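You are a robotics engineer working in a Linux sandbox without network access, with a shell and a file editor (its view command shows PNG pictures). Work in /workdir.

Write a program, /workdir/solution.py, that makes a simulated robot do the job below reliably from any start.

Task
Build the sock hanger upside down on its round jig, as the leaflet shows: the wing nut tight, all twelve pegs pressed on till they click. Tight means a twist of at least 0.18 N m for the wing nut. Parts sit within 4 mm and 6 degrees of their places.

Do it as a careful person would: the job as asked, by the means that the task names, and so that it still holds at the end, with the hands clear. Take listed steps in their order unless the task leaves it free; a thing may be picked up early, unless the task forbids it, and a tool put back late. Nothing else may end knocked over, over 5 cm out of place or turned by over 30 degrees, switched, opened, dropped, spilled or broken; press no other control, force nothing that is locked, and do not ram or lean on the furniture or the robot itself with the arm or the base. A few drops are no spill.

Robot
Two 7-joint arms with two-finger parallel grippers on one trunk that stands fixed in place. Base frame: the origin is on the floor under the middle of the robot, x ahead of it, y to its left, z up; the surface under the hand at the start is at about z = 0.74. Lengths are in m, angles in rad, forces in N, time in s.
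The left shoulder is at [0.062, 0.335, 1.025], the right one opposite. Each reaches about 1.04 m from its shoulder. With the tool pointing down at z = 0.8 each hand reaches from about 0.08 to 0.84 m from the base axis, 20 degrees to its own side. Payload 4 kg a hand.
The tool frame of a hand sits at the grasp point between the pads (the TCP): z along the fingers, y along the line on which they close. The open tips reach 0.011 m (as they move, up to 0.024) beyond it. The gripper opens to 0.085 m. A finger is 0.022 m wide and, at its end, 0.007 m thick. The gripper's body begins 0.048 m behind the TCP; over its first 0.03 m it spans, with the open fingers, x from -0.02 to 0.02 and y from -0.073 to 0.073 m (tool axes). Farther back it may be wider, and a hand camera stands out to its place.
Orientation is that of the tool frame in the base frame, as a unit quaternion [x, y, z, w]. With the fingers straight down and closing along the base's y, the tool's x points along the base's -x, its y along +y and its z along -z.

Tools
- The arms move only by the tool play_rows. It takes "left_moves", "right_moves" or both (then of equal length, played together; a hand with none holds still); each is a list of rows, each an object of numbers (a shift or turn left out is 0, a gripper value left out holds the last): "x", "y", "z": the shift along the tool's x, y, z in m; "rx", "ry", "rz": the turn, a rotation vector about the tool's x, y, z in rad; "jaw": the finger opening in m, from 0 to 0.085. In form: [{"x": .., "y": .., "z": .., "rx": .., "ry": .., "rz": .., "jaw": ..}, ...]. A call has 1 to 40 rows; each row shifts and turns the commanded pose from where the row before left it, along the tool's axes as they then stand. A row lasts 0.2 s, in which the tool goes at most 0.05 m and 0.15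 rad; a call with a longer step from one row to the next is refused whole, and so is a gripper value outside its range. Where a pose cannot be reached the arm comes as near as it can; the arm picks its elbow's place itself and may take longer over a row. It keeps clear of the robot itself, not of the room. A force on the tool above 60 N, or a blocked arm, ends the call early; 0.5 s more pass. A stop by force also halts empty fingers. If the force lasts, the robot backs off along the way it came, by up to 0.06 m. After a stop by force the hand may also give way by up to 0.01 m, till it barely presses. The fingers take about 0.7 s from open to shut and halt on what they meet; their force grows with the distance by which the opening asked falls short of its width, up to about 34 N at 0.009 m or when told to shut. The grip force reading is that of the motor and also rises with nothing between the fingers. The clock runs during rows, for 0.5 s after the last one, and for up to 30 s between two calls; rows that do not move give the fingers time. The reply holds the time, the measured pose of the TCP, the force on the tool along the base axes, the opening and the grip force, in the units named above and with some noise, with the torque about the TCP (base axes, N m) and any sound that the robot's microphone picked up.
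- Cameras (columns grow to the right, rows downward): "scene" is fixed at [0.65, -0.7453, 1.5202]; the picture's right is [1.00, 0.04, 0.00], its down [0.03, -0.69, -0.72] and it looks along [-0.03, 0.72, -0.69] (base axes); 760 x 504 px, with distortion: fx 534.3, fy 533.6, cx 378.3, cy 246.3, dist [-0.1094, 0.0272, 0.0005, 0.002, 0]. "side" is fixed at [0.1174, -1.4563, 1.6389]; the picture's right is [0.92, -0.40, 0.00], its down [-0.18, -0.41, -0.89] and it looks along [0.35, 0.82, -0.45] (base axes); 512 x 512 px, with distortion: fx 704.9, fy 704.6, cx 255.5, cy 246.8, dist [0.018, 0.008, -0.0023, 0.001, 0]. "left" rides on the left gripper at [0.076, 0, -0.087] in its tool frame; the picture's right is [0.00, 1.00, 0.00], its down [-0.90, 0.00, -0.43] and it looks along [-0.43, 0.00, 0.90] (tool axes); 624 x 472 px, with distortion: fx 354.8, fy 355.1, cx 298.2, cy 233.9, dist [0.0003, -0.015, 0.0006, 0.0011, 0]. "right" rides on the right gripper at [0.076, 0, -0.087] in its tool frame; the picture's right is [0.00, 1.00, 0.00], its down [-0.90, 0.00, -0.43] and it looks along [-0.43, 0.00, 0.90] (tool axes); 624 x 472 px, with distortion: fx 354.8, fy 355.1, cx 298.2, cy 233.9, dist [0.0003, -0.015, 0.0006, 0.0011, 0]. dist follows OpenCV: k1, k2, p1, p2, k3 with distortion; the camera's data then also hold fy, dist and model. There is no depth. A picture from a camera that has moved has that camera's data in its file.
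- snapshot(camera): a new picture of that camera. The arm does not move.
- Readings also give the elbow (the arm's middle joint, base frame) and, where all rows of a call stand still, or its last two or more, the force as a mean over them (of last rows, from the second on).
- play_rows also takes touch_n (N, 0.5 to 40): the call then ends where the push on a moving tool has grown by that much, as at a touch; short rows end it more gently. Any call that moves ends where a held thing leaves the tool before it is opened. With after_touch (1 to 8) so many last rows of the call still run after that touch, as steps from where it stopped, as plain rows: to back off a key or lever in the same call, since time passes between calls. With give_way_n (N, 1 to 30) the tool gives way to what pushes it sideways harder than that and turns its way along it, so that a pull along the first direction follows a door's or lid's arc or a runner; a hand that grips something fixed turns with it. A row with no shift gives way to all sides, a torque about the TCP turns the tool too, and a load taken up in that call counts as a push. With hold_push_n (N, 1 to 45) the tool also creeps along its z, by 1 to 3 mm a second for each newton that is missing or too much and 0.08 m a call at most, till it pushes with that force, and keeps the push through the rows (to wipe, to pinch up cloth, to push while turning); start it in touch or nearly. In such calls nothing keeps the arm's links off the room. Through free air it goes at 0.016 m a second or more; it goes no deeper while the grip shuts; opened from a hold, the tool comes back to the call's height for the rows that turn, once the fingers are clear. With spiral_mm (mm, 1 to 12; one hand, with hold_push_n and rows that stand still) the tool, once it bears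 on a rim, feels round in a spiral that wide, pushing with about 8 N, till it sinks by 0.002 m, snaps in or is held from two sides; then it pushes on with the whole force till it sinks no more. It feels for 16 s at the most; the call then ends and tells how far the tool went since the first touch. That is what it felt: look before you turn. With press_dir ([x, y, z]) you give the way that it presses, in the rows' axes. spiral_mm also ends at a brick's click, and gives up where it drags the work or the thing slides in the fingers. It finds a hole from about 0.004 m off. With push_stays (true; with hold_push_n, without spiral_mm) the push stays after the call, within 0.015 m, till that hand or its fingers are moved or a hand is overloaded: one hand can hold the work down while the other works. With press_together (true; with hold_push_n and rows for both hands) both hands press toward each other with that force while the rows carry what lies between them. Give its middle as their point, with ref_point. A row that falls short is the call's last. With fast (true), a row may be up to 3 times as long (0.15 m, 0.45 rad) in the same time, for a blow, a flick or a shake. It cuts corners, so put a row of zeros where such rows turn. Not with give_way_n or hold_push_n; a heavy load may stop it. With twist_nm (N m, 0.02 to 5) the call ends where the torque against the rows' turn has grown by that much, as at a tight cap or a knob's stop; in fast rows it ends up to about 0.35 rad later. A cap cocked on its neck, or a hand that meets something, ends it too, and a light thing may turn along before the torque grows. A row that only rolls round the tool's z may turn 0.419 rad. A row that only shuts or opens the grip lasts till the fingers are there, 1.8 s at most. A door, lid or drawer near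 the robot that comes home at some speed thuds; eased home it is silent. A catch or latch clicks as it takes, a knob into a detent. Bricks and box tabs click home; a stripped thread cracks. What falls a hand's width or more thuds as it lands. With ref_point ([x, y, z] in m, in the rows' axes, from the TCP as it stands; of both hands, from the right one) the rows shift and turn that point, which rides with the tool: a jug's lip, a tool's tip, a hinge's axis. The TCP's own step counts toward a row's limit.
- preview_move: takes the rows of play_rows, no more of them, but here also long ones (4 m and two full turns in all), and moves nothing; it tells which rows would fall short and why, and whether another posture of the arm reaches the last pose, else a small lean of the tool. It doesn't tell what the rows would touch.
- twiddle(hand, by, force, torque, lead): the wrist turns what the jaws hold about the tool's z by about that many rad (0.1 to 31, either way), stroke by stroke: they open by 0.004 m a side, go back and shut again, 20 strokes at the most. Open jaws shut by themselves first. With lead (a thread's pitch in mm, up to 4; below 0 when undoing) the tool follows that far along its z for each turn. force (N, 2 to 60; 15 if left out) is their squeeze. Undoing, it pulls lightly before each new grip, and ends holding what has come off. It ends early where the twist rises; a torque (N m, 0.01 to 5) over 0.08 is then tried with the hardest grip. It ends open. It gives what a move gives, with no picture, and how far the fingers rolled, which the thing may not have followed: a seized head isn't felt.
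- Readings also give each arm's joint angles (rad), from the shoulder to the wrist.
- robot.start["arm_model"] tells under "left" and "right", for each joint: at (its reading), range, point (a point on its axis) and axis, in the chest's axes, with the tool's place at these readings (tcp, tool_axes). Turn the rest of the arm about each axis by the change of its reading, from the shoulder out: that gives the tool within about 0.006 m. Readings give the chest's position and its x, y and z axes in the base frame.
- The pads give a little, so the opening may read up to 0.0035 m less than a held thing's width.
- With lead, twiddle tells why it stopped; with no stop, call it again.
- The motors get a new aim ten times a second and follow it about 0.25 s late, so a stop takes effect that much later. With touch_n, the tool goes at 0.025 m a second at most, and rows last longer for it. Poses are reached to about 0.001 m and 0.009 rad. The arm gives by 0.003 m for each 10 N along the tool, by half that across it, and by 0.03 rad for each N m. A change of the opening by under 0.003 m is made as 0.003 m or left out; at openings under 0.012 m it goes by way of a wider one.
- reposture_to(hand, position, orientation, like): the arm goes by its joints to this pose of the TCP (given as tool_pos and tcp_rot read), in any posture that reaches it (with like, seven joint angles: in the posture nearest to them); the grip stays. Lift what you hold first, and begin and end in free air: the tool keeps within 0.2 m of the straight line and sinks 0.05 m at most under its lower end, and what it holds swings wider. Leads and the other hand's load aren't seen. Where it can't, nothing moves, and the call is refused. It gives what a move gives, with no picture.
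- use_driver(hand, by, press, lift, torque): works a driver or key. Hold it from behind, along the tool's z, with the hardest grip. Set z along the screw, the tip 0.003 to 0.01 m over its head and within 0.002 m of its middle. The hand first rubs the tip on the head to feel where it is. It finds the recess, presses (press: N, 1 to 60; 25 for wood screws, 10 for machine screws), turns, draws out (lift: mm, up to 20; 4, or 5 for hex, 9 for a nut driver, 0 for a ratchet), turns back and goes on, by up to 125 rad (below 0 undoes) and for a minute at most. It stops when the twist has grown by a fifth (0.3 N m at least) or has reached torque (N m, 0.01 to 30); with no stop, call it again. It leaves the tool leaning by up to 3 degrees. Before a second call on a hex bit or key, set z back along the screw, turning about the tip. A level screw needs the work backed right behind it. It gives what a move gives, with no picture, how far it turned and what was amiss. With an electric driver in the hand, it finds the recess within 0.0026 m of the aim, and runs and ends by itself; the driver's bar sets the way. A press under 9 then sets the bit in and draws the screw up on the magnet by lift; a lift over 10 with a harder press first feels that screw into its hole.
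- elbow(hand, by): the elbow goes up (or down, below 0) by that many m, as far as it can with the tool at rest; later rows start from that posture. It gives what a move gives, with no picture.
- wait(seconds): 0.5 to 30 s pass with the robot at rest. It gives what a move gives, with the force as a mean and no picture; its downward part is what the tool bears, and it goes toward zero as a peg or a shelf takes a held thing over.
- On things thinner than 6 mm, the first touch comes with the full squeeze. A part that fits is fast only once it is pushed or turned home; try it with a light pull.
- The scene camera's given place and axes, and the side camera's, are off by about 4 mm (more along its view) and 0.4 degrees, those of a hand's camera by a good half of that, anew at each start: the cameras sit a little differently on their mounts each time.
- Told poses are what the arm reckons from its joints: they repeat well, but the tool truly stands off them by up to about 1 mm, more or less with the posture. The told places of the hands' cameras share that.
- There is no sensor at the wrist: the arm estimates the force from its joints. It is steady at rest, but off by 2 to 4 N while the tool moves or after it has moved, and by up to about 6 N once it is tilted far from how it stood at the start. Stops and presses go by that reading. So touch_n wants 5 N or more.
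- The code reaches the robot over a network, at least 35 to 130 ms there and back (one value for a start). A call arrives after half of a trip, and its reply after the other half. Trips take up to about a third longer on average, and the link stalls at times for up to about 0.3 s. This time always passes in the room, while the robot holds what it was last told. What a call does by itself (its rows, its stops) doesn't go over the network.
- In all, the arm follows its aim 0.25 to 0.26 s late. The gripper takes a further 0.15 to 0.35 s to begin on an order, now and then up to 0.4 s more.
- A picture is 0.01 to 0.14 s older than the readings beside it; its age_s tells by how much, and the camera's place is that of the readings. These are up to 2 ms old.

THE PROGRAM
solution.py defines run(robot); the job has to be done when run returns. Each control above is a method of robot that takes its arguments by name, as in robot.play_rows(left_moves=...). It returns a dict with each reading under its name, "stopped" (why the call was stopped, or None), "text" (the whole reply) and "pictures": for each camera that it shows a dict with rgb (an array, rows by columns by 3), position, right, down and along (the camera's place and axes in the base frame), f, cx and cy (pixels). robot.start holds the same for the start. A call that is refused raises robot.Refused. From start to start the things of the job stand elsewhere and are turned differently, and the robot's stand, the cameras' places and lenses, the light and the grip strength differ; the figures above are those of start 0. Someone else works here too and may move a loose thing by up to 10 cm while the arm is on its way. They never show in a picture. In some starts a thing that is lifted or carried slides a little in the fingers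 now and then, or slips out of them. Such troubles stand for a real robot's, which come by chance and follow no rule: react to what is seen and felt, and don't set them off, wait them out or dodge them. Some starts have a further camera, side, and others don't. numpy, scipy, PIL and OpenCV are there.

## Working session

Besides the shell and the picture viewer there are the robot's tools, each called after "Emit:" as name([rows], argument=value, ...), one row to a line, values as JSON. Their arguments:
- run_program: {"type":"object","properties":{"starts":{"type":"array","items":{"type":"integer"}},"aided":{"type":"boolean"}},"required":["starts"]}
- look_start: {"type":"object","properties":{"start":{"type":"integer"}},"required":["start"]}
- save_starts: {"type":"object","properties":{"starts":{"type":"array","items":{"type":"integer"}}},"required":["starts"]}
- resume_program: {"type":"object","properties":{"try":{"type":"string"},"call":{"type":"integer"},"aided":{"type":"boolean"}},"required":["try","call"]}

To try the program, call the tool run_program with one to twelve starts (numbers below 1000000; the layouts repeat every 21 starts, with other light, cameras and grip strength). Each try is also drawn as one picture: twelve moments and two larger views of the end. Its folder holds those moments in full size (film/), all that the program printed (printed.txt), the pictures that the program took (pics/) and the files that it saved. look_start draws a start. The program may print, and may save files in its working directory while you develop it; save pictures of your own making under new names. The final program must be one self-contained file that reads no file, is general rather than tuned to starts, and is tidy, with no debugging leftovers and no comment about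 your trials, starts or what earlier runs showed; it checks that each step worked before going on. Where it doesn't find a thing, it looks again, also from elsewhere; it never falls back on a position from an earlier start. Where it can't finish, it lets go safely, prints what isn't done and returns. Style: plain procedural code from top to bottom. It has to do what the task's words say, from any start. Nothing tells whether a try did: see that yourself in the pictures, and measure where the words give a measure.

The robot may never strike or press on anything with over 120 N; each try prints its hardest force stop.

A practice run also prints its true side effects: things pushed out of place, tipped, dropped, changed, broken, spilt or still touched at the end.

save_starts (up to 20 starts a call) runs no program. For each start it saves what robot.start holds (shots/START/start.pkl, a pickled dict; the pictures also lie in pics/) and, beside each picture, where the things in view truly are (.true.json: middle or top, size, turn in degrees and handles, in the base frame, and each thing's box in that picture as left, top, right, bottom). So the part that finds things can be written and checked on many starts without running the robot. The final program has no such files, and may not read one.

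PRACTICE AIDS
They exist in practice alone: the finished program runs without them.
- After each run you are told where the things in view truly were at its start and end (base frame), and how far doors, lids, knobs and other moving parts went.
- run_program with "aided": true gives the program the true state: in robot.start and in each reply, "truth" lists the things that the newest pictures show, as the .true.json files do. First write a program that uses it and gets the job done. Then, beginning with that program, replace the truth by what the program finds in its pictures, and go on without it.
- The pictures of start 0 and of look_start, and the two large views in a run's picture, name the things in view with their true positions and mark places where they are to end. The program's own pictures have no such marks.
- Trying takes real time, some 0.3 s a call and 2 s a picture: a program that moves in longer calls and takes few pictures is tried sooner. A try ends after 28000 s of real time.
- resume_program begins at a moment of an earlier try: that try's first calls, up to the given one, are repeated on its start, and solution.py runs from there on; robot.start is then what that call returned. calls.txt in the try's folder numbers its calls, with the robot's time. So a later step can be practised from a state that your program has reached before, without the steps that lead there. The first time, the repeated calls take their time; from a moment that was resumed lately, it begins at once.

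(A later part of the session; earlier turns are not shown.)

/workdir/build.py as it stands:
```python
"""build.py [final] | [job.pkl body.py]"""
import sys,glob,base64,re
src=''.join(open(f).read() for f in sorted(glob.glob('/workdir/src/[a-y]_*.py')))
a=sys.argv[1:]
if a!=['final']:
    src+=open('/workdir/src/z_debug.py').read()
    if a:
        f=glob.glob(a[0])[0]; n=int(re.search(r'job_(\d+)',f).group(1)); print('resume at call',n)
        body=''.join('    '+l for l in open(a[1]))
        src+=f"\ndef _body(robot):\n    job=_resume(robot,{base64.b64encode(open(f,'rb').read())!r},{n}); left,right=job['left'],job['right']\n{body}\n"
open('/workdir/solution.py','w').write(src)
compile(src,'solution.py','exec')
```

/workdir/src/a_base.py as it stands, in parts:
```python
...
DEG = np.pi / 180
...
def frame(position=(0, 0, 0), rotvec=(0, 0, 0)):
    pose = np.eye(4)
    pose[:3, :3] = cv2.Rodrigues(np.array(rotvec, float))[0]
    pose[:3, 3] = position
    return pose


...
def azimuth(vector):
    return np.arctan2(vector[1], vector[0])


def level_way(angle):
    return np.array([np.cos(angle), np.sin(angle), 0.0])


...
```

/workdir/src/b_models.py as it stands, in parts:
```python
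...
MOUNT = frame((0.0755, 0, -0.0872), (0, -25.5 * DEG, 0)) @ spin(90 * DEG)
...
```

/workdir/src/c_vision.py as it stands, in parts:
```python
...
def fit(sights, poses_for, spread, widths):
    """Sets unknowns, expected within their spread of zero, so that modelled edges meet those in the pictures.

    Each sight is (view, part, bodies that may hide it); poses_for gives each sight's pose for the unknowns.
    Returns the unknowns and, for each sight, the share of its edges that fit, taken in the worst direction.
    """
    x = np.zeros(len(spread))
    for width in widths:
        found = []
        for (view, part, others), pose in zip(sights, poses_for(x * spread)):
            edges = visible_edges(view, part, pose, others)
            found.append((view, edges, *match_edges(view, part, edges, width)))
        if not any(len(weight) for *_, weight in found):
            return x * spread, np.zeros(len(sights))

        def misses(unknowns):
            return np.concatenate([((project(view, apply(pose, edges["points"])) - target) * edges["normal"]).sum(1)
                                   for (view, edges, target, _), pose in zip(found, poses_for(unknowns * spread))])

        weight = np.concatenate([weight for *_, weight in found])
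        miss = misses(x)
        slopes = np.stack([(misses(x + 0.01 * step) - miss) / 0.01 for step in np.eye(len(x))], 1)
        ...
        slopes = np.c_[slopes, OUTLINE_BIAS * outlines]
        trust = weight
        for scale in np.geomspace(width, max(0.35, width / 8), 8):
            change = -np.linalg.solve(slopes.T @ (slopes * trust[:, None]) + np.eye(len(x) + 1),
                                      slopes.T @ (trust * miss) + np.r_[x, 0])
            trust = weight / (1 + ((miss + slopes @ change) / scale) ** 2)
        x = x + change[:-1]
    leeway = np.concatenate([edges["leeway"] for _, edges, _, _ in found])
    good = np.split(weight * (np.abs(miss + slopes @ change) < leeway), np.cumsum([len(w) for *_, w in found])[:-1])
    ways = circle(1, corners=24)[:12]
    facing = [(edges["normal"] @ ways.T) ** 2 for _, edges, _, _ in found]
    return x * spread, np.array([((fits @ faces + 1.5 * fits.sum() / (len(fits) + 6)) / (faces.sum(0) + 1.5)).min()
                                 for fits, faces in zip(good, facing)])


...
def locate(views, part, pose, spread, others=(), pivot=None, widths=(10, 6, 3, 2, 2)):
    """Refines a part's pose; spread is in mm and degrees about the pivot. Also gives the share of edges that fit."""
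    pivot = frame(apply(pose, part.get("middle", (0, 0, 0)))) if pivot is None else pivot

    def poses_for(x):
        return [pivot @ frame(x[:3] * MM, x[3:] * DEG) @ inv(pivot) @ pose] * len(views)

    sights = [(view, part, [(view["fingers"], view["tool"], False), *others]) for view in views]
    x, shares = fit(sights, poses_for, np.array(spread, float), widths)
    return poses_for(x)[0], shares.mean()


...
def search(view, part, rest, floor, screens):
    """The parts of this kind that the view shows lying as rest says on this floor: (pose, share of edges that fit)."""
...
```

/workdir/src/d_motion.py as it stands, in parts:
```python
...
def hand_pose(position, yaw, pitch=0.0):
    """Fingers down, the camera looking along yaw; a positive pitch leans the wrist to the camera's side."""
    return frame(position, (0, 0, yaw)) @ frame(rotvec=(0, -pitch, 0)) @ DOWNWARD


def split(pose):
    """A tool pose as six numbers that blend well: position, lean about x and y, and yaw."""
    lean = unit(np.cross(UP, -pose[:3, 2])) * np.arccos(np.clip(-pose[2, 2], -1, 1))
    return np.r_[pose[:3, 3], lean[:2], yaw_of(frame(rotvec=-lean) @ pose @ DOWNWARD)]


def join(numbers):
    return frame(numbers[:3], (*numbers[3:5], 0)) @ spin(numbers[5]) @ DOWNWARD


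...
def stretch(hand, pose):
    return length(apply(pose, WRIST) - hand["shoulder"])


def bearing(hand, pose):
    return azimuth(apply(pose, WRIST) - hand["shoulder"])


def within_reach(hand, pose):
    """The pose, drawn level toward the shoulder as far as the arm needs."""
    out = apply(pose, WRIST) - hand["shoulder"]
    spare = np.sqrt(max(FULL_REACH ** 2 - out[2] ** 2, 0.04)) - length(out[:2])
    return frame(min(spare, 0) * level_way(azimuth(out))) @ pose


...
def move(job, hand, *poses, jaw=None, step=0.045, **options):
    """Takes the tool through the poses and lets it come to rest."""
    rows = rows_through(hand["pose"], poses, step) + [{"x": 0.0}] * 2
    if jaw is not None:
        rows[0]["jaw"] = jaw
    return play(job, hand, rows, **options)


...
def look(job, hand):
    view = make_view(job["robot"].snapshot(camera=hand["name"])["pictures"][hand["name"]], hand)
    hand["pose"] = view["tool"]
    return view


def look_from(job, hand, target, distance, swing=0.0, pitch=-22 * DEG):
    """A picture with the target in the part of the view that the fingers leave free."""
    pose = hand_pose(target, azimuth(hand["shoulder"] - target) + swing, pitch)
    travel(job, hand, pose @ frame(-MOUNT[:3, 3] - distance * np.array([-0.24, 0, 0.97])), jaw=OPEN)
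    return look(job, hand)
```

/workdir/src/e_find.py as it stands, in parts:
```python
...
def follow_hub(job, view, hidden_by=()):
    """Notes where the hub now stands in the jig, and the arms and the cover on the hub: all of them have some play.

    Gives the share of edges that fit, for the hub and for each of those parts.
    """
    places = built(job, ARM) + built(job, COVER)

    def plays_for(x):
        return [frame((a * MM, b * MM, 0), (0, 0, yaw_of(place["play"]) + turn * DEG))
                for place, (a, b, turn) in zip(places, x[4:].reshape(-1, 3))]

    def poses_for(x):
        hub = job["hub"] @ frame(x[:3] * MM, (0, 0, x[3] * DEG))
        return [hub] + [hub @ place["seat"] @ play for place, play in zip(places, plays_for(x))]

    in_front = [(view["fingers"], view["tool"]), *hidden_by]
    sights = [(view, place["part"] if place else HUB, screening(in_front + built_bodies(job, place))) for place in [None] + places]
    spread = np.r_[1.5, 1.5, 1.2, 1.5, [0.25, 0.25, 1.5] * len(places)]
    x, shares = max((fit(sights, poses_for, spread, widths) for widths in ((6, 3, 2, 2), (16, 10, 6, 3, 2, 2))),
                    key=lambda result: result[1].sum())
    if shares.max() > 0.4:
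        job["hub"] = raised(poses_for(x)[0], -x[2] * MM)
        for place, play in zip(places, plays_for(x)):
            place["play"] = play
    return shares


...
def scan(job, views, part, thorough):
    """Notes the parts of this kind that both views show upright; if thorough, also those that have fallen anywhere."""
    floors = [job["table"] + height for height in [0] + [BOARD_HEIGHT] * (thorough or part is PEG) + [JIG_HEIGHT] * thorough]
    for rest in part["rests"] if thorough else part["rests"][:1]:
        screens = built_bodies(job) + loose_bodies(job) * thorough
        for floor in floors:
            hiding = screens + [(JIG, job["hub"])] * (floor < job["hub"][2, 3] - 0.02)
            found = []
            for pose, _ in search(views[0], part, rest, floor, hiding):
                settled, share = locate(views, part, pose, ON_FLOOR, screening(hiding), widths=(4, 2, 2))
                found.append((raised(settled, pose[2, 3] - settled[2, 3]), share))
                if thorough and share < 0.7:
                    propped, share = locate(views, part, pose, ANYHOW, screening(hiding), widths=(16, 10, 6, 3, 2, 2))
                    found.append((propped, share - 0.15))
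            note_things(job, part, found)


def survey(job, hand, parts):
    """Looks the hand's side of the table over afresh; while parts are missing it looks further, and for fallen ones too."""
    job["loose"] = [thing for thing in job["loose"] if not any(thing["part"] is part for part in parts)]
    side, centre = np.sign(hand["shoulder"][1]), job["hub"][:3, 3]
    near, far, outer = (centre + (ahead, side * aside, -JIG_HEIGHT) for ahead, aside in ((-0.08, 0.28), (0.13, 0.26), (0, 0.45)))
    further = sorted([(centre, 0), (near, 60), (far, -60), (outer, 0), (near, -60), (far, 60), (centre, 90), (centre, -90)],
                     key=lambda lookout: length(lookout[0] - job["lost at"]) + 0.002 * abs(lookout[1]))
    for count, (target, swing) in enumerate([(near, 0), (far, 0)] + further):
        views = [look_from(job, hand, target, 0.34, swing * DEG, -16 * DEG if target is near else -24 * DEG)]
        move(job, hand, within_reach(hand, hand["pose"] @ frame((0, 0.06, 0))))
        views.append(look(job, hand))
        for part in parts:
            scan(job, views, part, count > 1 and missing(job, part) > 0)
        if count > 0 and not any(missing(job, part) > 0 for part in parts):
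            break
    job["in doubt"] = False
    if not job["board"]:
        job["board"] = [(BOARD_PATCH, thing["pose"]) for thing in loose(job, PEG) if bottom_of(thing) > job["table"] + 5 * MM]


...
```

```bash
    others += [(other["part"]["body"], other["pose"], other["part"] is thing["part"]) for other in without(job["loose"], thing)]
    pose, share = locate([look(job, hand)], thing["part"], thing["pose"], ON_FLOOR, others)
    if share > 0.45:
        thing["pose"] = raised(pose, thing["pose"][2, 3] - pose[2, 3])
    else:
        note_loss(job, middle_of(thing))
    return share > 0.45
EOF
cat > src/f_plan.py <<'EOF'


# ---------------------------------------------------------------- choosing grasps

STANDOFF = 0.05


def grasp_at(point, lowest, width, opening, yaw, pitch):
    """A way to hold a part: the pads meet it at this point and end at the height lowest (mm, in the part's frame)."""
    aside = 3.5 * np.clip(pitch / 15, -1, 1) * (point[2] - lowest < 8)
    depth = (point[2] - lowest - (8.5 - abs(aside)) * abs(np.sin(pitch * DEG))) / np.cos(pitch * DEG)
    contact = np.array([aside * MM, 0, tip_length(width) - depth * MM])
    return {"grasp": hand_pose(np.array(point) * MM, yaw * DEG, pitch * DEG) @ frame(-contact),
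            "contact": contact, "width": width, "opening": opening}


def fitting_grasps(part):
    """The grasps by which a part can be put in its place, the best first."""
    if part is ARM:
        return [grasp_at((48, 0, 6), 2, 0.0128, opening, 0, pitch) for opening in (0.032, 0.022) for pitch in (-5, 5, 15, 20)]
    if part is COVER:
        return [grasp_at((0, 0, 5), 1.5, 0.053, 0.072, yaw, pitch) for pitch in (-10, -20, -28) for yaw in range(0, 360, 15)]
    if part is NUT:
        return [grasp_at((0, 0, 10), 1.5, 0.0175, 0.036, yaw, 0) for yaw in (0, 180)]
    return [grasp_at((0, 0, 56), 43, 0.0114, 0.028, yaw, pitch) for pitch in (-15, -25, -32, -38) for yaw in (0, 180)]


def shifting_grasps(part):
    """Further grasps, which only serve to move a part to where it is easier to take."""
    if part is ARM:
        return ([grasp_at((84, 0, 6), 2, 0.0128, 0.028, yaw, pitch) for pitch in (-5, -20) for yaw in (0, 180)]
                + [grasp_at((STUDS[0] / MM, 0, 17), 11.7, 0.0056, 0.022, yaw, pitch)
                   for pitch in (-15, -22, -30, -36) for yaw in range(0, 360, 15)])
    if part is NUT:
        return ([grasp_at((0, 0, 10), 1.5, 0.0175, 0.036, yaw + skew, pitch)
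                 for skew in (0, 22.5, -22.5) for pitch in (-15, -25, -35, -45) for yaw in (0, 180)]
                + [grasp_at((0, 0, 16), 4, 0.0436, 0.062, yaw, pitch) for pitch in (-15, -25, -35, -45) for yaw in (90, 270)])
    if part is PEG:
        return [grasp_at((0, 0, 52), 41, 0.014, 0.03, yaw, pitch) for pitch in (-15, -30) for yaw in (90, 270)]
    return []


def fallen_grasps(thing):
    """Grasps across a part that lies on its side, with the hand at all sorts of leans."""
    (point, width), pose = thing["part"]["pinch"], thing["pose"]
    point = apply(pose, np.array(point) * MM) / MM
    lowest = max(bottom_of(thing) / MM + 1.5, point[2] - 7)
    holds = [grasp_at(point, lowest, width, width + 0.016, azimuth(pose[:3, 2]) / DEG + yaw, pitch)
             for pitch in ((0,) if thing["part"] is ARM else (-45, -55, 30, -35, -25, 15, -10, 0)) for yaw in (0, 180)]
    return [dict(hold, grasp=inv(pose) @ hold["grasp"]) for hold in holds]


def obstacles(job, thing):
    """All that is known to stand about, except this loose thing; what it lies on is set a little lower."""
    jig = raised(job["hub"], -4 * MM * on_jig(job, thing))
    return [(JIG, jig), (HUB["body"], job["hub"])] + built_bodies(job) + job["board"] + loose_bodies(job, thing)


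def is_clear(job, body, poses, thing, margin):
    others = obstacles(job, thing)
    return all(gap_between(body, pose, other, place, max(margin, MM)) >= margin for pose in poses for other, place in others)


def reaches(job, hand, tool, load, limit):
    """Whether the arm is long enough for this pose and the way up from it, and the wrist need not bend too far."""
    outward_lean = -tool[:3, 2] @ level_way(bearing(hand, tool))
    return (max(stretch(hand, tool), stretch(hand, raised(tool, carry_lift(job, tool, load)))) < limit
            and outward_lean < np.sin(27 * DEG) and -tool[2, 2] > np.cos(63 * DEG))


def way_in_is_clear(job, thing, tool, opening, margin):
    body, ready = hand_shape(opening), tool @ frame((0, 0, -STANDOFF))
    above = raised(ready, carry_lift(job, ready, None))
    room = np.where(body["corners"][:, 2] < -0.04, 0.01, -MM)
    return ((apply(tool, body["corners"])[:, 2] > job["table"] + room).all() and is_clear(job, body, [tool], thing, margin)
            and is_clear(job, body, blend(tool, ready, step=0.015) + blend(ready, above, step=0.02), thing, margin))


def way_out(job, hand, thing, hold, limit, margin=3 * MM):
    """The poses by which the hand lifts a loose thing, or None if it cannot take it so."""
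    body, tool, load = thing["part"]["body"], thing["pose"] @ hold["grasp"], dict(hold, part=thing["part"])
    if not (reaches(job, hand, tool, load, limit) and way_in_is_clear(job, thing, tool, hold["opening"], margin)):
        return None
    room = min(gap_between(body, thing["pose"], other, place, 4 * MM) for other, place in obstacles(job, thing)) - MM
    outward = unit((tool[:3, 3] - job["hub"][:3, 3]) * (1, 1, 0))
    for slide in (0, 0.02, 0.04, 0.07):
        low = [raised(tool, 3 * MM), frame(slide * outward) @ raised(tool, 3 * MM)]
        high = raised(low[1], carry_lift(job, low[1], load))
        path = blend(*low, step=0.01) + blend(low[1], high, step=0.01)
        if (is_clear(job, body, [step @ inv(hold["grasp"]) for step in path[2:]], thing, min(room, 2 * MM) if slide else room)
                and is_clear(job, hand_shape(hold["width"]), path[::2], thing, 2 * MM)):
            return low + [within_reach(hand, high)]
    return None


def like_poses(job, place):
    return [where(job, place) @ spin(turn * DEG) for turn in place["part"]["turns"]]


def plan_fitting(job, hand, thing, place, margin=3 * MM):
    """A grasp by which a loose thing can go straight to this place."""
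    part, goals = thing["part"], like_poses(job, place)
    limit = FULL_REACH if part is NUT else EASY_REACH
    for hold in fitting_grasps(part) if is_upright(thing["pose"]) else ():
        if (any(reaches(job, hand, goal @ hold["grasp"], dict(hold, part=part), limit) for goal in goals)
                and way_out(job, hand, thing, hold, EASY_REACH, margin)):
            return hold
    return None


def handy_place(job, hand):
    return np.array([job["hub"][0, 3] + 0.04, hand["shoulder"][1], job["table"]])


def free_spots(job, hand, part, pose, room, turns):
    """Where a part, in this attitude but turned by one of the turns, would lie on the table with room round it."""
    side = np.sign(hand["shoulder"][1])
    points = [job["hub"][:3, 3] + (x, side * y, -JIG_HEIGHT)
              for x in np.arange(-0.1, 0.15, 0.02) for y in np.arange(0.17, 0.53, 0.025) if np.hypot(x, y) > 0.21]
    thing = {"part": part, "pose": pose}
    centred = frame(-np.r_[middle_of(thing)[:2], bottom_of(thing)]) @ pose
    for point in sorted(points, key=lambda point: length(point - handy_place(job, hand))):
        for turn in turns:
            spot = {"part": part, "pose": frame(point) @ spin(turn * DEG) @ centred, "share": 1.0}
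            if is_clear(job, part["body"], [spot["pose"]], spot, room):
                yield spot


def righted(pose, slack=0.0):
    """The pose, tipped back the shortest way till it is upright but for slack."""
    tilt = np.arccos(np.clip(pose[2, 2], -1, 1))
    return frame(rotvec=unit(np.cross(pose[:3, 2], UP)) * max(tilt - slack, 0)) @ pose


def spot_for(job, hand, thing, holds, place):
    """One of the holds, and a spot on which it can set the thing upright so that it can be taken to its place."""
    part = thing["part"]
    pose = righted(thing["pose"], part["slack"] * DEG * (not is_upright(thing["pose"])))
    turns = (0, 30, -30, 60, -60, 90, -90, 135, -135, 180)
    for spot in free_spots(job, hand, part, pose, 0.015, turns) if holds else ():
        fitting = [hold for hold in holds if reaches(job, hand, spot["pose"] @ hold["grasp"], None, EASY_REACH)]
        if fitting and (not is_upright(pose) or plan_fitting(job, hand, spot, place, 0.01)):
            for hold in fitting:
                if way_out(job, hand, spot, hold, EASY_REACH, 0.01):
                    return hold, spot
    return None


def plan_shift(job, hand, thing, place):
    """A grasp and a free spot by which a thing that is awkwardly placed can be moved, and stood up if it has fallen."""
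    part, upright = thing["part"], is_upright(thing["pose"])
    holds = fitting_grasps(part) + shifting_grasps(part) if upright else fallen_grasps(thing)
    holds = [hold for hold in holds if way_out(job, hand, thing, hold, EASY_REACH)]
    elsewhere = dict(job, loose=without(job["loose"], thing))
    plan = spot_for(elsewhere, hand, thing, holds, place)
    if plan or upright or not holds:
        return plan
    facing = (azimuth(hand["shoulder"] - handy_place(job, hand)) - azimuth(thing["pose"][:3, 2])) / DEG
    spots = free_spots(elsewhere, hand, part, thing["pose"], 0.04, facing + np.array([0, 30, -30]))
    return next(((hold, spot) for spot in spots for hold in holds if way_out(elsewhere, hand, spot, hold, EASY_REACH, 0.01)), None)


def plan_drag(job, hand, thing):
    """A pose in which the shut fingertips press on a low thing close to the jig, and the shift that draws it out."""
    body, middle = thing["part"]["body"], middle_of(thing)
    if middle[2] > job["table"] + 0.015:
        return None
    outward = azimuth(middle - job["hub"][:3, 3])
    above = middle + 0.014 * level_way(outward) * (thing["part"] is COVER) + 0.1 * UP
    point = above - UP * min(first_hit(body, apply(inv(thing["pose"]), above), apply(inv(thing["pose"]), [above - UP]))[0], 0.1)
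    pulls = sorted((0.06 * level_way(outward + turn * DEG) for turn in range(-60, 61, 20)),
                   key=lambda pull: length(middle + pull - handy_place(job, hand)))
    pulls = [pull for pull in pulls if is_clear(job, body, [frame(pull * k) @ thing["pose"] for k in (0.5, 1)], thing, 2 * MM)]
    for lean, way, yaw in itertools.product((10, 20, 28, 36, 45, 55), range(0, 360, 20), range(0, 360, 30)):
        tool = join(np.r_[0, 0, 0, lean * DEG * level_way(way * DEG)[:2], yaw * DEG])
        tips = apply(tool, [(x, y, tip_length(0)) for x in (-0.011, 0.011) for y in (-0.007, 0.007)])
        tool[:3, 3] = point - tips[tips[:, 2] < tips[:, 2].min() + MM].mean(0)
        if pulls and reaches(job, hand, tool, None, EASY_REACH) and way_in_is_clear(job, thing, tool, 0.0, 4 * MM):
            for pull in pulls:
                path = [frame(pull * k) @ tool for k in (1, 0.7, 0.35)]
                if (reaches(job, hand, path[0], None, EASY_REACH) and is_clear(job, hand_shape(0.0), path, thing, 3 * MM)
                        and way_in_is_clear(job, thing, path[0], 0.0, 3 * MM)):
                    return tool, pull
    return None
EOF
cat > src/g_handle.py <<'EOF'


# ---------------------------------------------------------------- taking and carrying parts

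FIRMLY_HELD = (0.8, 0.4, 0.4, 0.5, 0.4, 0.5)
SLID = (4, 0.3, 4, 0.4, 8, 0.6)
TOUCH = 14


def let_go(job, hand):
    set_jaw(job, hand, hand["load"]["opening"])
    hand["load"] = None
    move(job, hand, within_reach(hand, hand["pose"] @ frame((0, 0, -0.03))))


def still_holds(job, hand):
    """Whether the load is still between the fingers; if not, the hand opens and counts as empty."""
    if hand["load"] and abs(hand["opening"] - hand["load"]["width"]) > 3.5 * MM:
        note_loss(job, hand["pose"][:3, 3])
        let_go(job, hand)
    return bool(hand["load"])


def pick_up(job, hand, thing, hold):
    """Looks at the thing from close by, goes down round it, grips and lifts it. False if the hand ends empty."""
    travel(job, hand, thing["pose"] @ hold["grasp"] @ frame((0, 0, -STANDOFF)), jaw=hold["opening"])
    path = look_again(job, hand, thing) and way_out(job, hand, thing, hold, FULL_REACH, 2 * MM)
    if not path:
        return False
    job["loose"] = without(job["loose"], thing)
    tool = thing["pose"] @ hold["grasp"]
    hand["load"] = dict(hold, part=thing["part"])
    move(job, hand, tool @ frame((0, 0, -0.035)))
    move(job, hand, tool @ frame((0, 0, -0.004)), touch_n=TOUCH)
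    if length(hand["pose"][:3, 3] - tool[:3, 3]) > 7 * MM:
        note_loss(job, tool[:3, 3])
        let_go(job, hand)
        return False
    move(job, hand, tool)
    hand["load"]["grasp"] = hold["grasp"] @ frame((inv(tool) @ hand["pose"])[:3, 3] * (1, 0, 1))
    set_jaw(job, hand, 0.0)
    if still_holds(job, hand):
        move(job, hand, *path, step=0.025)
    return still_holds(job, hand)


def put_down(job, hand, spot):
    """Lowers the load onto a spot till it touches the table, and lets go."""
    tool = spot["pose"] @ hand["load"]["grasp"]
    travel(job, hand, raised(tool, 0.015))
    if still_holds(job, hand):
        move(job, hand, raised(tool, -1.5 * MM), touch_n=TOUCH)
    if still_holds(job, hand):
        let_go(job, hand)
        job["loose"].append(spot)


def give_back(job, hand):
    """Puts a load that cannot be fitted as it is held back on the table, so that it can be taken afresh."""
    load = hand["load"]
    spots = list(free_spots(job, hand, load["part"], righted(hand["pose"] @ inv(load["grasp"])), 0.02, range(0, 360, 45)))
    put_down(job, hand, next((spot for spot in spots if way_out(job, hand, spot, load, EASY_REACH, 0.01)), spots[0]))


def drag(job, hand, thing, tool, pull):
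    """Presses the shut fingertips on a thing and draws it over the table."""
    expected = middle_of(thing)
    travel(job, hand, tool @ frame((0, 0, -STANDOFF)), jaw=0.0)
    if not look_again(job, hand, thing) or length(middle_of(thing) - expected) > 5 * MM:
        return
    move(job, hand, raised(tool, 6 * MM), touch_n=TOUCH)
    move(job, hand, raised(tool, -5 * MM), step=0.002, touch_n=6)
    move(job, hand, frame(pull) @ hand["pose"], step=0.008)
    move(job, hand, hand["pose"] @ frame((0, 0, -STANDOFF)))
    note_loss(job, expected + pull)


def work_on(job, hand, things, places):
    """Picks one of the things up for one of the places, which it gives; failing that, makes one easier to take.

    Gives None if the hand ends empty, and False if there is nothing that it can do.
    """
    for thing, place in itertools.product(things, places):
        if hold := plan_fitting(job, hand, thing, place):
            return place if pick_up(job, hand, thing, hold) else None
    for thing in things:
        if plan := plan_shift(job, hand, thing, places[0]):
            return put_down(job, hand, plan[1]) if pick_up(job, hand, thing, plan[0]) else None
    for thing in things:
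        if plan := plan_drag(job, hand, thing):
            return drag(job, hand, thing, *plan)
    return False


def fetch(job, hand, places):
    """Picks up a part for one of the places and gives that place; None if this hand cannot get one."""
    part, surveys = places[0]["part"], 0
    for _ in range(14):
        if job["in doubt"]:
            survey(job, hand, [part])
        things = sorted(loose(job, part), key=lambda thing: length(middle_of(thing) - job["hub"][:3, 3]))
        strays = [thing for thing in things if on_jig(job, thing) or not is_upright(thing["pose"])]
        outcome = work_on(job, hand, strays, places)
        if outcome is False:
            outcome = work_on(job, hand, things, places)
        if outcome:
            return outcome
        if outcome is False:
            job["in doubt"], surveys = True, surveys + 1
        if surveys > 1:
            break
    return None


def sight(job, hand):
    """Measures, in one picture, how the load lies in the fingers and where the hanger stands."""
    view, load = look(job, hand), hand["load"]
    expected, pivot = view["tool"] @ inv(load["grasp"]), view["tool"] @ frame(load["contact"])
    held, share = locate([view], load["part"], expected, FIRMLY_HELD, pivot=pivot, widths=(6, 3, 2, 2))
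    held[2, 3] = expected[2, 3]
    if share < GOOD_FIT:
        seeds = [pivot @ frame(rotvec=(0, turn * DEG, 0)) @ inv(pivot) @ expected for turn in (0, -12, 12)]
        slid, slid_share = max((locate([view], load["part"], seed, SLID, pivot=pivot, widths=widths)
                                for seed in seeds for widths in ((10, 6, 3, 2, 2), (30, 16, 8, 4, 2, 2))), key=best_fit)
        if slid_share > max(0.5, share + 0.2):
            held, share = slid, slid_share
    if share > 0.25:
        load["grasp"] = inv(held) @ view["tool"]
    follow_hub(job, view, [(load["part"]["body"], held)])
    return share > 0.25


def off_place(job, hand, place):
    """How the load stands off its place: sideways, in height and in angle."""
    relative = inv(where(job, place)) @ hand["pose"] @ inv(hand["load"]["grasp"])
    return length(relative[:2, 3]), relative[2, 3], length(rotvec_of(relative))


def line_up(job, hand, place, height):
    """Brings the load to this height straight over its place. False if that fails; the load may then be lost."""
    def goal():
        return raised(where(job, place), height) @ hand["load"]["grasp"]

    travel(job, hand, raised(goal(), max(0.01, carry_lift(job, goal(), hand["load"]))))
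    for attempt in range(6):
        if not (still_holds(job, hand) and sight(job, hand) and reaches(job, hand, goal(), None, FULL_REACH + 2 * MM)):
            return False
        aside, above, angle = off_place(job, hand, place)
        if aside < (0.3 + 0.1 * attempt) * MM and abs(above - height) < 2 * MM and angle < 1.5 * DEG:
            return True
        move(job, hand, raised(goal(), hand["pose"][2, 3] - goal()[2, 3]), goal(), step=0.015)
    return False
EOF
cat > src/h_job.py <<'EOF'


# ---------------------------------------------------------------- the steps of the leaflet

NUT_SEAT = ARM_HEIGHT + COVER_HEIGHT
THREAD = 7.5 * MM
WING_CLEARANCE = 0.056
TWIST = 0.35
ON_BOLT = (1.5, 1.5, 1.5, 0.3, 0.3, 10)
ON_RIM = 8 * MM


def is_in_place(job, hand, place):
    """Whether the part that the hand has just let go is seen in its place; in doubt, it looks from elsewhere too."""
    part = place["part"]
    for swing in (None, -60, 60):
        view = look(job, hand) if swing is None else look_from(job, hand, where(job, place)[:3, 3], 0.2, swing * DEG)
        follow_hub(job, view, [(part["body"], where(job, place))])
        pose, share = locate([view], part, where(job, place), (1, 1, 1, 1, 1, 3), screening(built_bodies(job)))
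        off = inv(where(job, place)) @ pose
        if share > 0.35 and length(off[:3, 3]) < 3.5 * MM and length(rotvec_of(off)[:2]) < 4 * DEG:
            return True
    note_loss(job, where(job, place)[:3, 3])
    return False


def lower_into(job, hand, place):
    """Lowers the load over a pin or the bolt till it rests in its place, and lets go there."""
    top = ARM_HEIGHT if place["part"] is ARM else BOLT_TOP
    for _ in range(3):
        if not line_up(job, hand, place, top - place["seat"][2, 3] + 4 * MM):
            return False
        move(job, hand, raised(where(job, place), -MM) @ hand["load"]["grasp"], touch_n=TOUCH)
        if not still_holds(job, hand):
            return False
        sight(job, hand)
        aside, above, angle = off_place(job, hand, place)
        if aside < 2.5 * MM and above < 4 * MM and angle < 6 * DEG:
            let_go(job, hand)
            return True
    return False


def lay_in(job, hand, place):
    return lower_into(job, hand, place) and is_in_place(job, hand, place)


def tighten(job, hand, idle):
    """Turns on in small steps till the twist, read at rest, stays well above the one asked for."""
    twists = [idle]
    while min(twists[-2:]) < idle + TWIST and len(twists) < 12:
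        twists.append(play(job, hand, [{"rz": 0.1}] + [{"x": 0.0}] * 4)[hand["name"] + "_moment"][2])
    return min(twists[-2:]) >= idle + TWIST


def screw_on(job, hand, place):
    """Sets the nut on the bolt and turns it, half a turn at a time, till it is tight.

    Each stroke turns about a point halfway back to where the hub stood, so that the hub does not wander in the jig.
    """
    home, grip_height = job["hub"][:3, 3], hand["load"]["grasp"][2, 3]
    start_yaw = bearing(hand, hand_pose(home, 0)) + 1.5 * np.pi
    place["seat"] = frame((NUT_SEAT + THREAD) * UP)
    place["seat"] = place["seat"] @ spin(start_yaw - split(where(job, place) @ hand["load"]["grasp"])[5])
    if not lower_into(job, hand, place):
        return False
    nut, idle_twists, tight = where(job, place), [], False
    for _ in range(30):
        set_jaw(job, hand, WING_CLEARANCE)
        view = look(job, hand)
        nut, share = max((locate([view], NUT, nut @ spin(turn * DEG), ON_BOLT) for turn in (0, -25, 25)), key=best_fit)
        height = nut[2, 3] - home[2] - NUT_SEAT
        if not tight and (share < 0.3 or length(nut[:2, 3] - home[:2]) > 7 * MM):
            note_loss(job, home)
            return False
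        follow_hub(job, view, [(NUT["body"], nut)])
        if tight and height > 3 * MM:
            raise Stuck("the wing nut jams above the cover")
        if tight:
            place["seat"] = frame(NUT_SEAT * UP) @ spin(yaw_of(nut) - yaw_of(job["hub"]))
            return True
        yaw = nearest_turn(yaw_of(nut), start_yaw, np.pi)
        roll(job, hand, wound_yaw(hand) - yaw)
        move(job, hand, hand_pose(np.r_[(nut[:2, 3] + home[:2]) / 2, nut[2, 3] + grip_height], yaw))
        set_jaw(job, hand, 0.0)
        push = {"hold_push_n": 5} if height > THREAD - 1.5 * MM else {}
        reply = roll(job, hand, yaw - start_yaw + np.pi, twist_nm=0.35, **push)
        if reply["stopped"]:
            tight = tighten(job, hand, np.median(idle_twists or [0.1]))
        else:
            idle_twists.append(reply[hand["name"] + "_moment"][2])
        nut = frame(nut[:3, 3], (0, 0, wound_yaw(hand)))
    raise Stuck("the wing nut does not run down its thread")


def straighten_arms(job, hand):
    """Tightening turns the hub a little under the arms; closing the fingers on an arm brings it back in line."""
    for _ in range(3):
        for swing in (-60, 60):
            follow_hub(job, look_from(job, hand, job["hub"][:3, 3], 0.24, swing * DEG))
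        askew = [arm for arm in built(job, ARM) if yaw_of(arm["play"]) > 1.3 * DEG]
        for arm in askew:
            holds = [grasp_at((98, 0, 6), 3, 0.0128, 0.045, yaw, pitch) for pitch in (-5, -15, -25, -35) for yaw in (0, 180)]
            tools = [job["hub"] @ arm["seat"] @ spin(-0.5 * DEG) @ hold["grasp"] for hold in holds]
            for tool in [tool for tool in tools if reaches(job, hand, tool, None, EASY_REACH)][:1]:
                travel(job, hand, raised(tool, 0.025), jaw=0.045)
                if not move(job, hand, tool, touch_n=TOUCH)["stopped"]:
                    set_jaw(job, hand, 0.011)
                    set_jaw(job, hand, 0.045)
        if not askew:
            return


def clicked(job):
    return "snap" in job["heard"] or "click" in job["heard"]


def press(job, hand, place, firmly):
    """Presses the held peg down in steps till it clicks, then eases off. Unless firmly, it is gentle on the peg's rim."""
    aim, idle = hand["pose"], hand["force"][2]
    for depth in [off_place(job, hand, place)[1]] + [0.005] * 14:
        goal = raised(aim, -depth)
        stopped = play(job, hand, rows_through(aim, [goal], 0.004) + [{"x": 0.0}] * 2)["stopped"]
        aim = hand["pose"] if stopped else goal
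        aside, above, _ = off_place(job, hand, place)
        limit = 14 if above > ON_RIM and not firmly else 52
        if stopped or clicked(job) or hand["force"][2] - idle > limit or (aside > 4.5 * MM and above > 6 * MM) or above < -4 * MM:
            break
    play(job, hand, rows_through(aim, [hand["pose"]], 0.01) + [{"x": 0.0}] * 2)
    return above


def press_on(job, hand, place):
    """Presses the held peg on its stud till it clicks, and lets go. Where it bears on its rim, it feels round for the stud."""
    stud = STUD_TOP - ARM_HEIGHT
    job["heard"] = ""
    for _ in range(2):
        if not line_up(job, hand, place, stud + 4 * MM):
            return False
        for count, (x, y) in enumerate([(0, 0), (1.2, 0), (-1.2, 0), (0, 1.2), (0, -1.2), (2.4, 0), (-2.4, 0), (0, 0)]):
            if count:
                goal = where(job, place) @ frame((x * MM, y * MM, stud + 2 * MM)) @ hand["load"]["grasp"]
                move(job, hand, raised(hand["pose"], goal[2, 3] - hand["pose"][2, 3]), goal)
            above = press(job, hand, place, count == 7)
            if clicked(job):
                let_go(job, hand)
                return is_in_place(job, hand, place)
            if not still_holds(job, hand):
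                return False
            if above < ON_RIM:
                break
    return False


def fill(job, places, put_in):
    """Fetches a part for each of the places, the farthest first, and puts it in."""
    part, changes = places[0]["part"], 0
    for _ in range(len(places) + 8):
        hand = job["hand"]
        places.sort(key=lambda place: -length(apply(where(job, place), part["middle"]) - hand["shoulder"]))
        place = fetch(job, hand, places)
        if not place:
            if changes == 2:
                raise Stuck(f"no further {part['name']} was found where it can be picked up")
            change_hands(job)
            changes += 1
            continue
        easiest = min(like_poses(job, place), key=lambda pose: stretch(hand, pose @ hand["load"]["grasp"]))
        place["seat"] = inv(where(job, place["on"])) @ easiest
        if put_in(job, hand, place):
            job["built"].append(place)
            places = without(places, place)
        elif hand["load"]:
            give_back(job, hand)
        if not places:
            return
    raise Stuck(f"a {part['name']} does not go into its place")


def work_with(job, name):
    if job["hand"] is not job[name]:
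        change_hands(job)
    return job["hand"]


def build(job):
    for name in ("right", "left"):
        find_hub(job, work_with(job, name))
    survey(job, job["hand"], [ARM])
    fill(job, [new_place(ARM, spin(k * 60 * DEG) @ frame((PIN_RADIUS, 0, 0))) for k in range(6)], lay_in)
    survey(job, work_with(job, "right"), [PEG, COVER, NUT])
    fill(job, [new_place(COVER, frame(ARM_HEIGHT * UP))], lay_in)
    work_with(job, "right")
    fill(job, [new_place(NUT, frame((NUT_SEAT + THREAD) * UP))], screw_on)
    straighten_arms(job, work_with(job, "right"))
    job["ceiling"] = job["hub"][2, 3] + ARM_HEIGHT + PEG_HEIGHT + 0.008
    for stud in STUDS:
        work_with(job, "right")
        fill(job, [new_place(PEG, frame((stud, 0, ARM_HEIGHT)), arm) for arm in built(job, ARM)], press_on)


def new_job(robot):
    job = {"robot": robot, "table": 0.74, "ceiling": 0.9, "loose": [], "built": [], "board": [], "heard": "",
           "lost at": np.zeros(3), "in doubt": False}
    for name in ("left", "right"):
        model = robot.start["arm_model"][name]
        job[name] = {"name": name, "load": None, "mount error": np.eye(4),
                     "shoulder": np.array(robot.start["chest position"]) + np.array(model["point"][0]) * (1, 1, 0),
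                     "roll sense": -np.sign(np.dot(model["axis"][6], model["tool_axes"][2]))}
    job["hand"] = job["left"]
    take_readings(job, robot.start)
    return job


def run(robot):
    job = new_job(robot)
    try:
        build(job)
    except (Stuck, robot.Refused) as trouble:
        undone = [f"{part['count'] - len(built(job, part))} x {part['name']}"
                  for part in (ARM, COVER, NUT, PEG) if len(built(job, part)) < part["count"]]
        print(f"Stopped, because {trouble}. Not fitted: {', '.join(undone)}.")
        if still_holds(job, job["hand"]):
            give_back(job, job["hand"])
    park(job, job["hand"])
EOF
python - <<'EOF'
p='/workdir/src/z_debug.py'; s=open(p).read()
a=s.index("def _loose(job)"); b=s.index("_run = run")
s=s[:a]+'''def _loose(job): return [(t['part']['name'][0] + ('' if is_upright(t['pose']) else '/%d' % (np.arccos(t['pose'][2, 2]) / DEG)), *np.round(np.r_[middle_of(t)[:2] / MM, bottom_of(t) / MM, p6(t['pose'])[3]]).astype(int).tolist(), round(float(t['share']), 2)) for t in job['loose']]
_wrap('search', True); _wrap('scan', True, lambda r, job, views, part, th: log('  scan v%d' % views[0]['id'], part['name'], th, 'missing', missing(job, part), 'W%d' % (_time.time() - _T0)))
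_wrap('find_hub', True, lambda r, job, hand: (log('hub', p6(job['hub']), 'mount', p6(hand['mount error'])), _save(job, 'hub')))
_wrap('survey', False, lambda r, job, *a: (log('loose', _loose(job)), _save(job, 'survey')))
_wrap('fetch', False, lambda r, job, *a: _save(job, 'fetch'))
_wrap('note_loss', False, lambda r, job, *a: print('loss', _T['calls'], end='; '))
_wrap('follow_hub', True, lambda r, job, view, *a: log('  hub v%d' % view['id'], p6(job['hub'])[[0, 1, 3]], np.array([yaw_of(t['play']) / DEG for t in built(job, ARM)]), 's', ''.join('%d' % min(9, s * 10) for s in r)))
_wrap('press', True, lambda r, job, hand, place, f: log('  pressed', np.array(off_place(job, hand, place)) / (MM, MM, DEG), '%.1f' % (r / MM), job['heard']))
_wrap('line_up', False, lambda r, job, hand, place, h: log('  lined', r, np.array(off_place(job, hand, place)) / (MM, MM, DEG) if hand['load'] else ''))
_wrap('is_in_place', False, lambda r, *a: log('  in place', r))
for _n in ('pick_up', 'put_down', 'give_back', 'let_go', 'drag', 'press_on', 'change_hands'): _wrap(_n)
for _n in ('fill', 'straighten_arms'): _wrap(_n, False, lambda r, job, *a, n=_n: _save(job, n))
'''+s[b:]
s=s.replace("    job.setdefault('heard', '')\n","")
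open(p,'w').write(s)
EOF
python build.py && python -m pyflakes solution.py 2>/dev/null | head; cat > tmp/t11.py <<'EOF'
exec(open('/workdir/off.py').read())
cal=pickle.load(open('/workdir/tmp/cal6.pkl','rb'))
for s in (10,13,17,16,3,14):
    C=shots(f'006_start{s}'); txt=''
    for k in (0,1,5,6):
        err,H=cal[s,k//5*5]; v=mkv(C[k],err)
        for part,floor in ([(ARM,.74)] if k>4 else [(PEG,.7505),(PEG,.74),(COVER,.74),(NUT,.74)]):
            txt+=' |'+part['name'][0]+''.join('%d'%min(9,q*10) for pose,q in search(v,part,np.eye(4),floor,[(JIG,H)]) if q>0.3)
    print(s,txt)
EOF
python tmp/t11.py
```

```text
10  |p999887775969 |p989567675788 |c |w8 |p888898 |p8797888 |c8 |w8 |a6989486666 |a9568494
13  |p989966889698 |p879676686988 |c |w |p9989888 |p8977888 |c9 |w8 |a9997465 |a98958553347343
17  |p889497675777 |p877786775788 |c |w |p978778 |p867867 |c9 |w9 |a937995599557573 |a968988534544
16  |p999999679888 |p887969687998 |c |w |p9998898 |p9898888 |c9 |w9 |a59943589778 |a9963753944533
3  |p786788677687 |p775857776687 |c9 |w |p8779877 |p8778967 |c9 |w8 |a895894878 |a9494547483
14  |p778599968689 |p887658976589 |c |w |p898898 |p789997 |c9 |w8 |a93994997 |a858358854
```

```bash
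cd /workdir && python - <<'EOF'
p='src/c_vision.py'; s=open(p).read()
s=s.replace('''    Returns the unknowns and, for each sight, the share of its edges that fit, taken in the worst direction.
''','''    Gives the unknowns and, for each sight, the share of its edges that fit (in the worst direction) and their number.
''')
s=s.replace("return x * spread, np.zeros(len(sights))","return x * spread, np.zeros(len(sights)), np.zeros(len(sights))")
s=s.replace('''    good = np.split(weight * (np.abs(miss + slopes @ change) < leeway), np.cumsum([len(w) for *_, w in found])[:-1])
''','''    counts = np.array([len(weight) for *_, weight in found])
    good = np.split(weight * (np.abs(miss + slopes @ change) < leeway), np.cumsum(counts)[:-1])
''')
s=s.replace('''    return x * spread, np.array([((fits @ faces + 1.5 * fits.sum() / (len(fits) + 6)) / (faces.sum(0) + 1.5)).min()
                                 for fits, faces in zip(good, facing)])
''','''    shares = [((fits @ faces + 1.5 * fits.sum() / (len(fits) + 6)) / (faces.sum(0) + 1.5)).min() for fits, faces in zip(good, facing)]
    return x * spread, np.array(shares), counts
''')
s=s.replace('''    x, shares = fit(sights, poses_for, np.array(spread, float), widths)
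    return poses_for(x)[0], shares.mean()''','''    x, shares, counts = fit(sights, poses_for, np.array(spread, float), widths)
    return poses_for(x)[0], np.average(shares, weights=counts + 1)''')
open(p,'w').write(s)
p='src/e_find.py'; s=open(p).read()
s=s.replace("x, shares = fit(sights","x, shares, _ = fit(sights").replace('''    x, shares = max((fit(sights, poses_for, spread, widths) for widths in ((6, 3, 2, 2), (16, 10, 6, 3, 2, 2))),
                    key=lambda result: result[1].sum())''','''    x, shares, _ = max((fit(sights, poses_for, spread, widths) for widths in ((6, 3, 2, 2), (16, 10, 6, 3, 2, 2))),
                       key=lambda result: result[1].sum())''')
s=s.replace('''        views = [look_from(job, hand, target, 0.34, swing * DEG, -16 * DEG if target is near else -24 * DEG)]
        move(job, hand, within_reach(hand, hand["pose"] @ frame((0, 0.06, 0))))
        views.append(look(job, hand))
''','''        pitch = -16 * DEG if target is near else -24 * DEG
        views = [look_from(job, hand, target, 0.34, swing * DEG, pitch, lean * DEG) for lean in (0, 20 * side)]
''')
open(p,'w').write(s)
p='src/d_motion.py'; s=open(p).read()
s=s.replace('''def look_from(job, hand, target, distance, swing=0.0, pitch=-22 * DEG):
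    """A picture with the target in the part of the view that the fingers leave free."""
    pose = hand_pose(target, azimuth(hand["shoulder"] - target) + swing, pitch)
''','''def look_from(job, hand, target, distance, swing=0.0, pitch=-22 * DEG, lean=0.0):
    """A picture with the target in the part of the view that the fingers leave free; lean takes it from the side."""
    pose = hand_pose(target, azimuth(hand["shoulder"] - target) + swing, pitch) @ frame(rotvec=(lean, 0, 0))
''')
open(p,'w').write(s)
EOF
cat > tmp/t12.py <<'EOF'
exec(open('/workdir/off.py').read())
for side in (1,-1):
  hand={'shoulder':np.array([0.062,0.335*side,1.025])}
  for ahead,aside,pitch in ((-0.08,0.28,-16),(0.13,0.26,-24),(0,0.45,-24),(0,0,-24)):
    target=np.array([0.685+ahead,side*aside,0.74+0.0825*(aside==0)])
    for swing in (0,60,-60):
      o=[]
      for lean in (0,20*side,-20*side):
        pose = hand_pose(target, azimuth(hand["shoulder"] - target) + swing*DEG, pitch*DEG) @ frame(rotvec=(lean*DEG, 0, 0))@ frame(-MOUNT[:3, 3] - 0.34 * np.array([-0.24, 0, 0.97]))
        o.append('%s st%.2f out%3.0f'%(np.round((pose@MOUNT)[:3,3],2),stretch(hand,pose),np.arcsin(-pose[:3,2]@level_way(bearing(hand,pose)))/DEG))
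      if side==-1: print(ahead,aside,swing,' | '.join(o))
EOF
python tmp/t12.py
```

```text
-0.08 0.28 0 [ 0.59 -0.28  1.08] st0.47 out-16 | [ 0.59 -0.17  1.06] st0.50 out -5 | [ 0.61 -0.39  1.06] st0.50 out -5
-0.08 0.28 60 [ 0.6  -0.29  1.08] st0.55 out -4 | [ 0.5  -0.24  1.06] st0.38 out-25 | [ 0.71 -0.33  1.06] st0.71 out 16
-0.08 0.28 -60 [ 0.6  -0.27  1.08] st0.55 out -4 | [ 0.69 -0.21  1.06] st0.71 out 16 | [ 0.51 -0.34  1.06] st0.38 out-25
0.13 0.26 0 [ 0.76 -0.27  1.07] st0.58 out-24 | [ 0.75 -0.15  1.06] st0.61 out-15 | [ 0.77 -0.38  1.06] st0.61 out-15
0.13 0.26 60 [ 0.79 -0.31  1.07] st0.71 out -6 | [ 0.69 -0.26  1.06] st0.53 out-27 | [ 0.9  -0.35  1.06] st0.88 out 15
0.13 0.26 -60 [ 0.78 -0.21  1.07] st0.71 out -6 | [ 0.88 -0.15  1.06] st0.88 out 15 | [ 0.69 -0.28  1.06] st0.53 out-27
0 0.45 0 [ 0.63 -0.44  1.07] st0.47 out-24 | [ 0.65 -0.33  1.06] st0.51 out-12 | [ 0.61 -0.55  1.06] st0.51 out-12
0 0.45 60 [ 0.65 -0.5   1.07] st0.60 out -4 | [ 0.57 -0.42  1.06] st0.42 out-26 | [ 0.74 -0.56  1.06] st0.77 out 16
0 0.45 -60 [ 0.67 -0.39  1.07] st0.60 out -4 | [ 0.77 -0.36  1.06] st0.77 out 16 | [ 0.56 -0.44  1.06] st0.42 out-26
0 0 0 [ 0.63 -0.03  1.16] st0.58 out-24 | [0.59 0.07 1.14] st0.60 out-14 | [ 0.69 -0.12  1.14] st0.60 out-14
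0 0 60 [ 0.68 -0.06  1.16] st0.70 out -5 | [ 0.57 -0.05  1.14] st0.53 out-27 | [ 0.8  -0.05  1.14] st0.86 out 15
0 0 -60 [0.63 0.03 1.16] st0.70 out -5 | [0.7  0.12 1.14] st0.86 out 15 | [ 0.58 -0.07  1.14] st0.53 out-27
```

```bash
cd /workdir && python - <<'EOF'
p='src/e_find.py'; s=open(p).read()
s=s.replace("for lean in (0, 20 * side)]","for lean in (0, -20 * np.sign(swing or side))]")
s=s.replace('''        for floor in floors:
''','''        for floor, view in itertools.product(floors, views):
''').replace("search(views[0], part, rest, floor, hiding)","search(view, part, rest, floor, hiding)")
open(p,'w').write(s)
EOF
python build.py
```

```text
(no output)
```

Emit:
run_program(starts=[19,4])

```text
start 19: the program ran to its end; ended at 40 s after 16 calls; force stops 0; side effects: none; picture: runs/021_start19/film.png
truly, at the start (base frame, m): hanger arm middle [0.528, 0.202, 0.75], turned 102.0 degrees; hanger arm middle [0.585, 0.319, 0.75], turned 92.0 degrees; hanger arm middle [0.64, 0.288, 0.75], turned 89.0 degrees; hanger arm middle [0.689, 0.24, 0.75], turned 90.0 degrees; hanger arm middle [0.832, 0.277, 0.75], turned 109.0 degrees; hanger arm middle [0.728, 0.305, 0.75], turned 82.0 degrees; hub cover middle [0.838, -0.097, 0.744], turned -70.0 degrees; hanger peg middle [0.555, -0.218, 0.784], turned -90.0 degrees; hanger peg middle [0.555, -0.266, 0.784], turned -90.0 degrees; hanger peg middle [0.555, -0.314, 0.784], turned -90.0 degrees; hanger peg middle [0.555, -0.362, 0.784], turned -90.0 degrees; hanger peg middle [0.61, -0.218, 0.784], turned -90.0 degrees; hanger peg middle [0.61, -0.266, 0.784], turned -90.0 degrees; hanger peg middle [0.61, -0.314, 0.784], turned -90.0 degrees; hanger peg middle [0.61, -0.362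, 0.784], turned -90.0 degrees; hanger peg middle [0.665, -0.218, 0.784], turned -90.0 degrees
truly, at the end (base frame, m): hanger arm middle [0.528, 0.202, 0.75], turned 102.0 degrees; hanger arm middle [0.585, 0.319, 0.75], turned 92.0 degrees; hanger arm middle [0.64, 0.288, 0.75], turned 89.0 degrees; hanger arm middle [0.689, 0.24, 0.75], turned 90.0 degrees; hanger arm middle [0.832, 0.277, 0.75], turned 109.0 degrees; hanger arm middle [0.728, 0.305, 0.75], turned 82.0 degrees; hub cover middle [0.838, -0.097, 0.744], turned -70.0 degrees; hanger peg middle [0.555, -0.218, 0.784], turned -90.0 degrees; hanger peg middle [0.555, -0.266, 0.784], turned -90.0 degrees; hanger peg middle [0.555, -0.314, 0.784], turned -90.0 degrees; hanger peg middle [0.555, -0.362, 0.784], turned -90.0 degrees; hanger peg middle [0.61, -0.218, 0.784], turned -90.0 degrees; hanger peg middle [0.61, -0.266, 0.784], turned -90.0 degrees; hanger peg middle [0.61, -0.314, 0.784], turned -90.0 degrees; hanger peg middle [0.61, -0.362, 0.784], turned -90.0 degrees; hanger peg middle [0.665, -0.218, 0.784], turned -90.0 degrees
TypeError: can't multiply sequence by non-int of type 'numpy.bool'

start 4: the program ran to its end; ended at 40 s after 16 calls; force stops 0; side effects: none; picture: runs/021_start4/film.png
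truly, at the start (base frame, m): hanger arm middle [0.539, 0.296, 0.75], turned 90.0 degrees; hanger arm middle [0.589, 0.294, 0.75], turned 85.0 degrees; hanger arm middle [0.636, 0.302, 0.75], turned 85.0 degrees; hanger arm middle [0.687, 0.317, 0.75], turned 89.0 degrees; hanger arm middle [0.73, 0.326, 0.75], turned 85.0 degrees; hanger arm middle [0.811, 0.302, 0.75], turned 72.0 degrees; hub cover middle [0.82, -0.169, 0.744], turned -90.0 degrees; hanger peg middle [0.555, -0.218, 0.784], turned -90.0 degrees; hanger peg middle [0.555, -0.266, 0.784], turned -90.0 degrees; hanger peg middle [0.555, -0.314, 0.784], turned -90.0 degrees; hanger peg middle [0.555, -0.362, 0.784], turned -90.0 degrees; hanger peg middle [0.61, -0.218, 0.784], turned -90.0 degrees; hanger peg middle [0.61, -0.266, 0.784], turned -90.0 degrees; hanger peg middle [0.61, -0.314, 0.784], turned -90.0 degrees; hanger peg middle [0.61, -0.362, 0.784], turned -90.0 degrees; hanger peg middle [0.665, -0.218, 0.784], turned -90.0 degrees
truly, at the end (base frame, m): hanger arm middle [0.539, 0.296, 0.75], turned 90.0 degrees; hanger arm middle [0.589, 0.294, 0.75], turned 85.0 degrees; hanger arm middle [0.636, 0.302, 0.75], turned 85.0 degrees; hanger arm middle [0.687, 0.317, 0.75], turned 89.0 degrees; hanger arm middle [0.73, 0.326, 0.75], turned 85.0 degrees; hanger arm middle [0.811, 0.302, 0.75], turned 72.0 degrees; hub cover middle [0.82, -0.169, 0.744], turned -90.0 degrees; hanger peg middle [0.555, -0.218, 0.784], turned -90.0 degrees; hanger peg middle [0.555, -0.266, 0.784], turned -90.0 degrees; hanger peg middle [0.555, -0.314, 0.784], turned -90.0 degrees; hanger peg middle [0.555, -0.362, 0.784], turned -90.0 degrees; hanger peg middle [0.61, -0.218, 0.784], turned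 -90.0 degrees; hanger peg middle [0.61, -0.266, 0.784], turned -90.0 degrees; hanger peg middle [0.61, -0.314, 0.784], turned -90.0 degrees; hanger peg middle [0.61, -0.362, 0.784], turned -90.0 degrees; hanger peg middle [0.665, -0.218, 0.784], turned -90.0 degrees
TypeError: can't multiply sequence by non-int of type 'numpy.bool'
```

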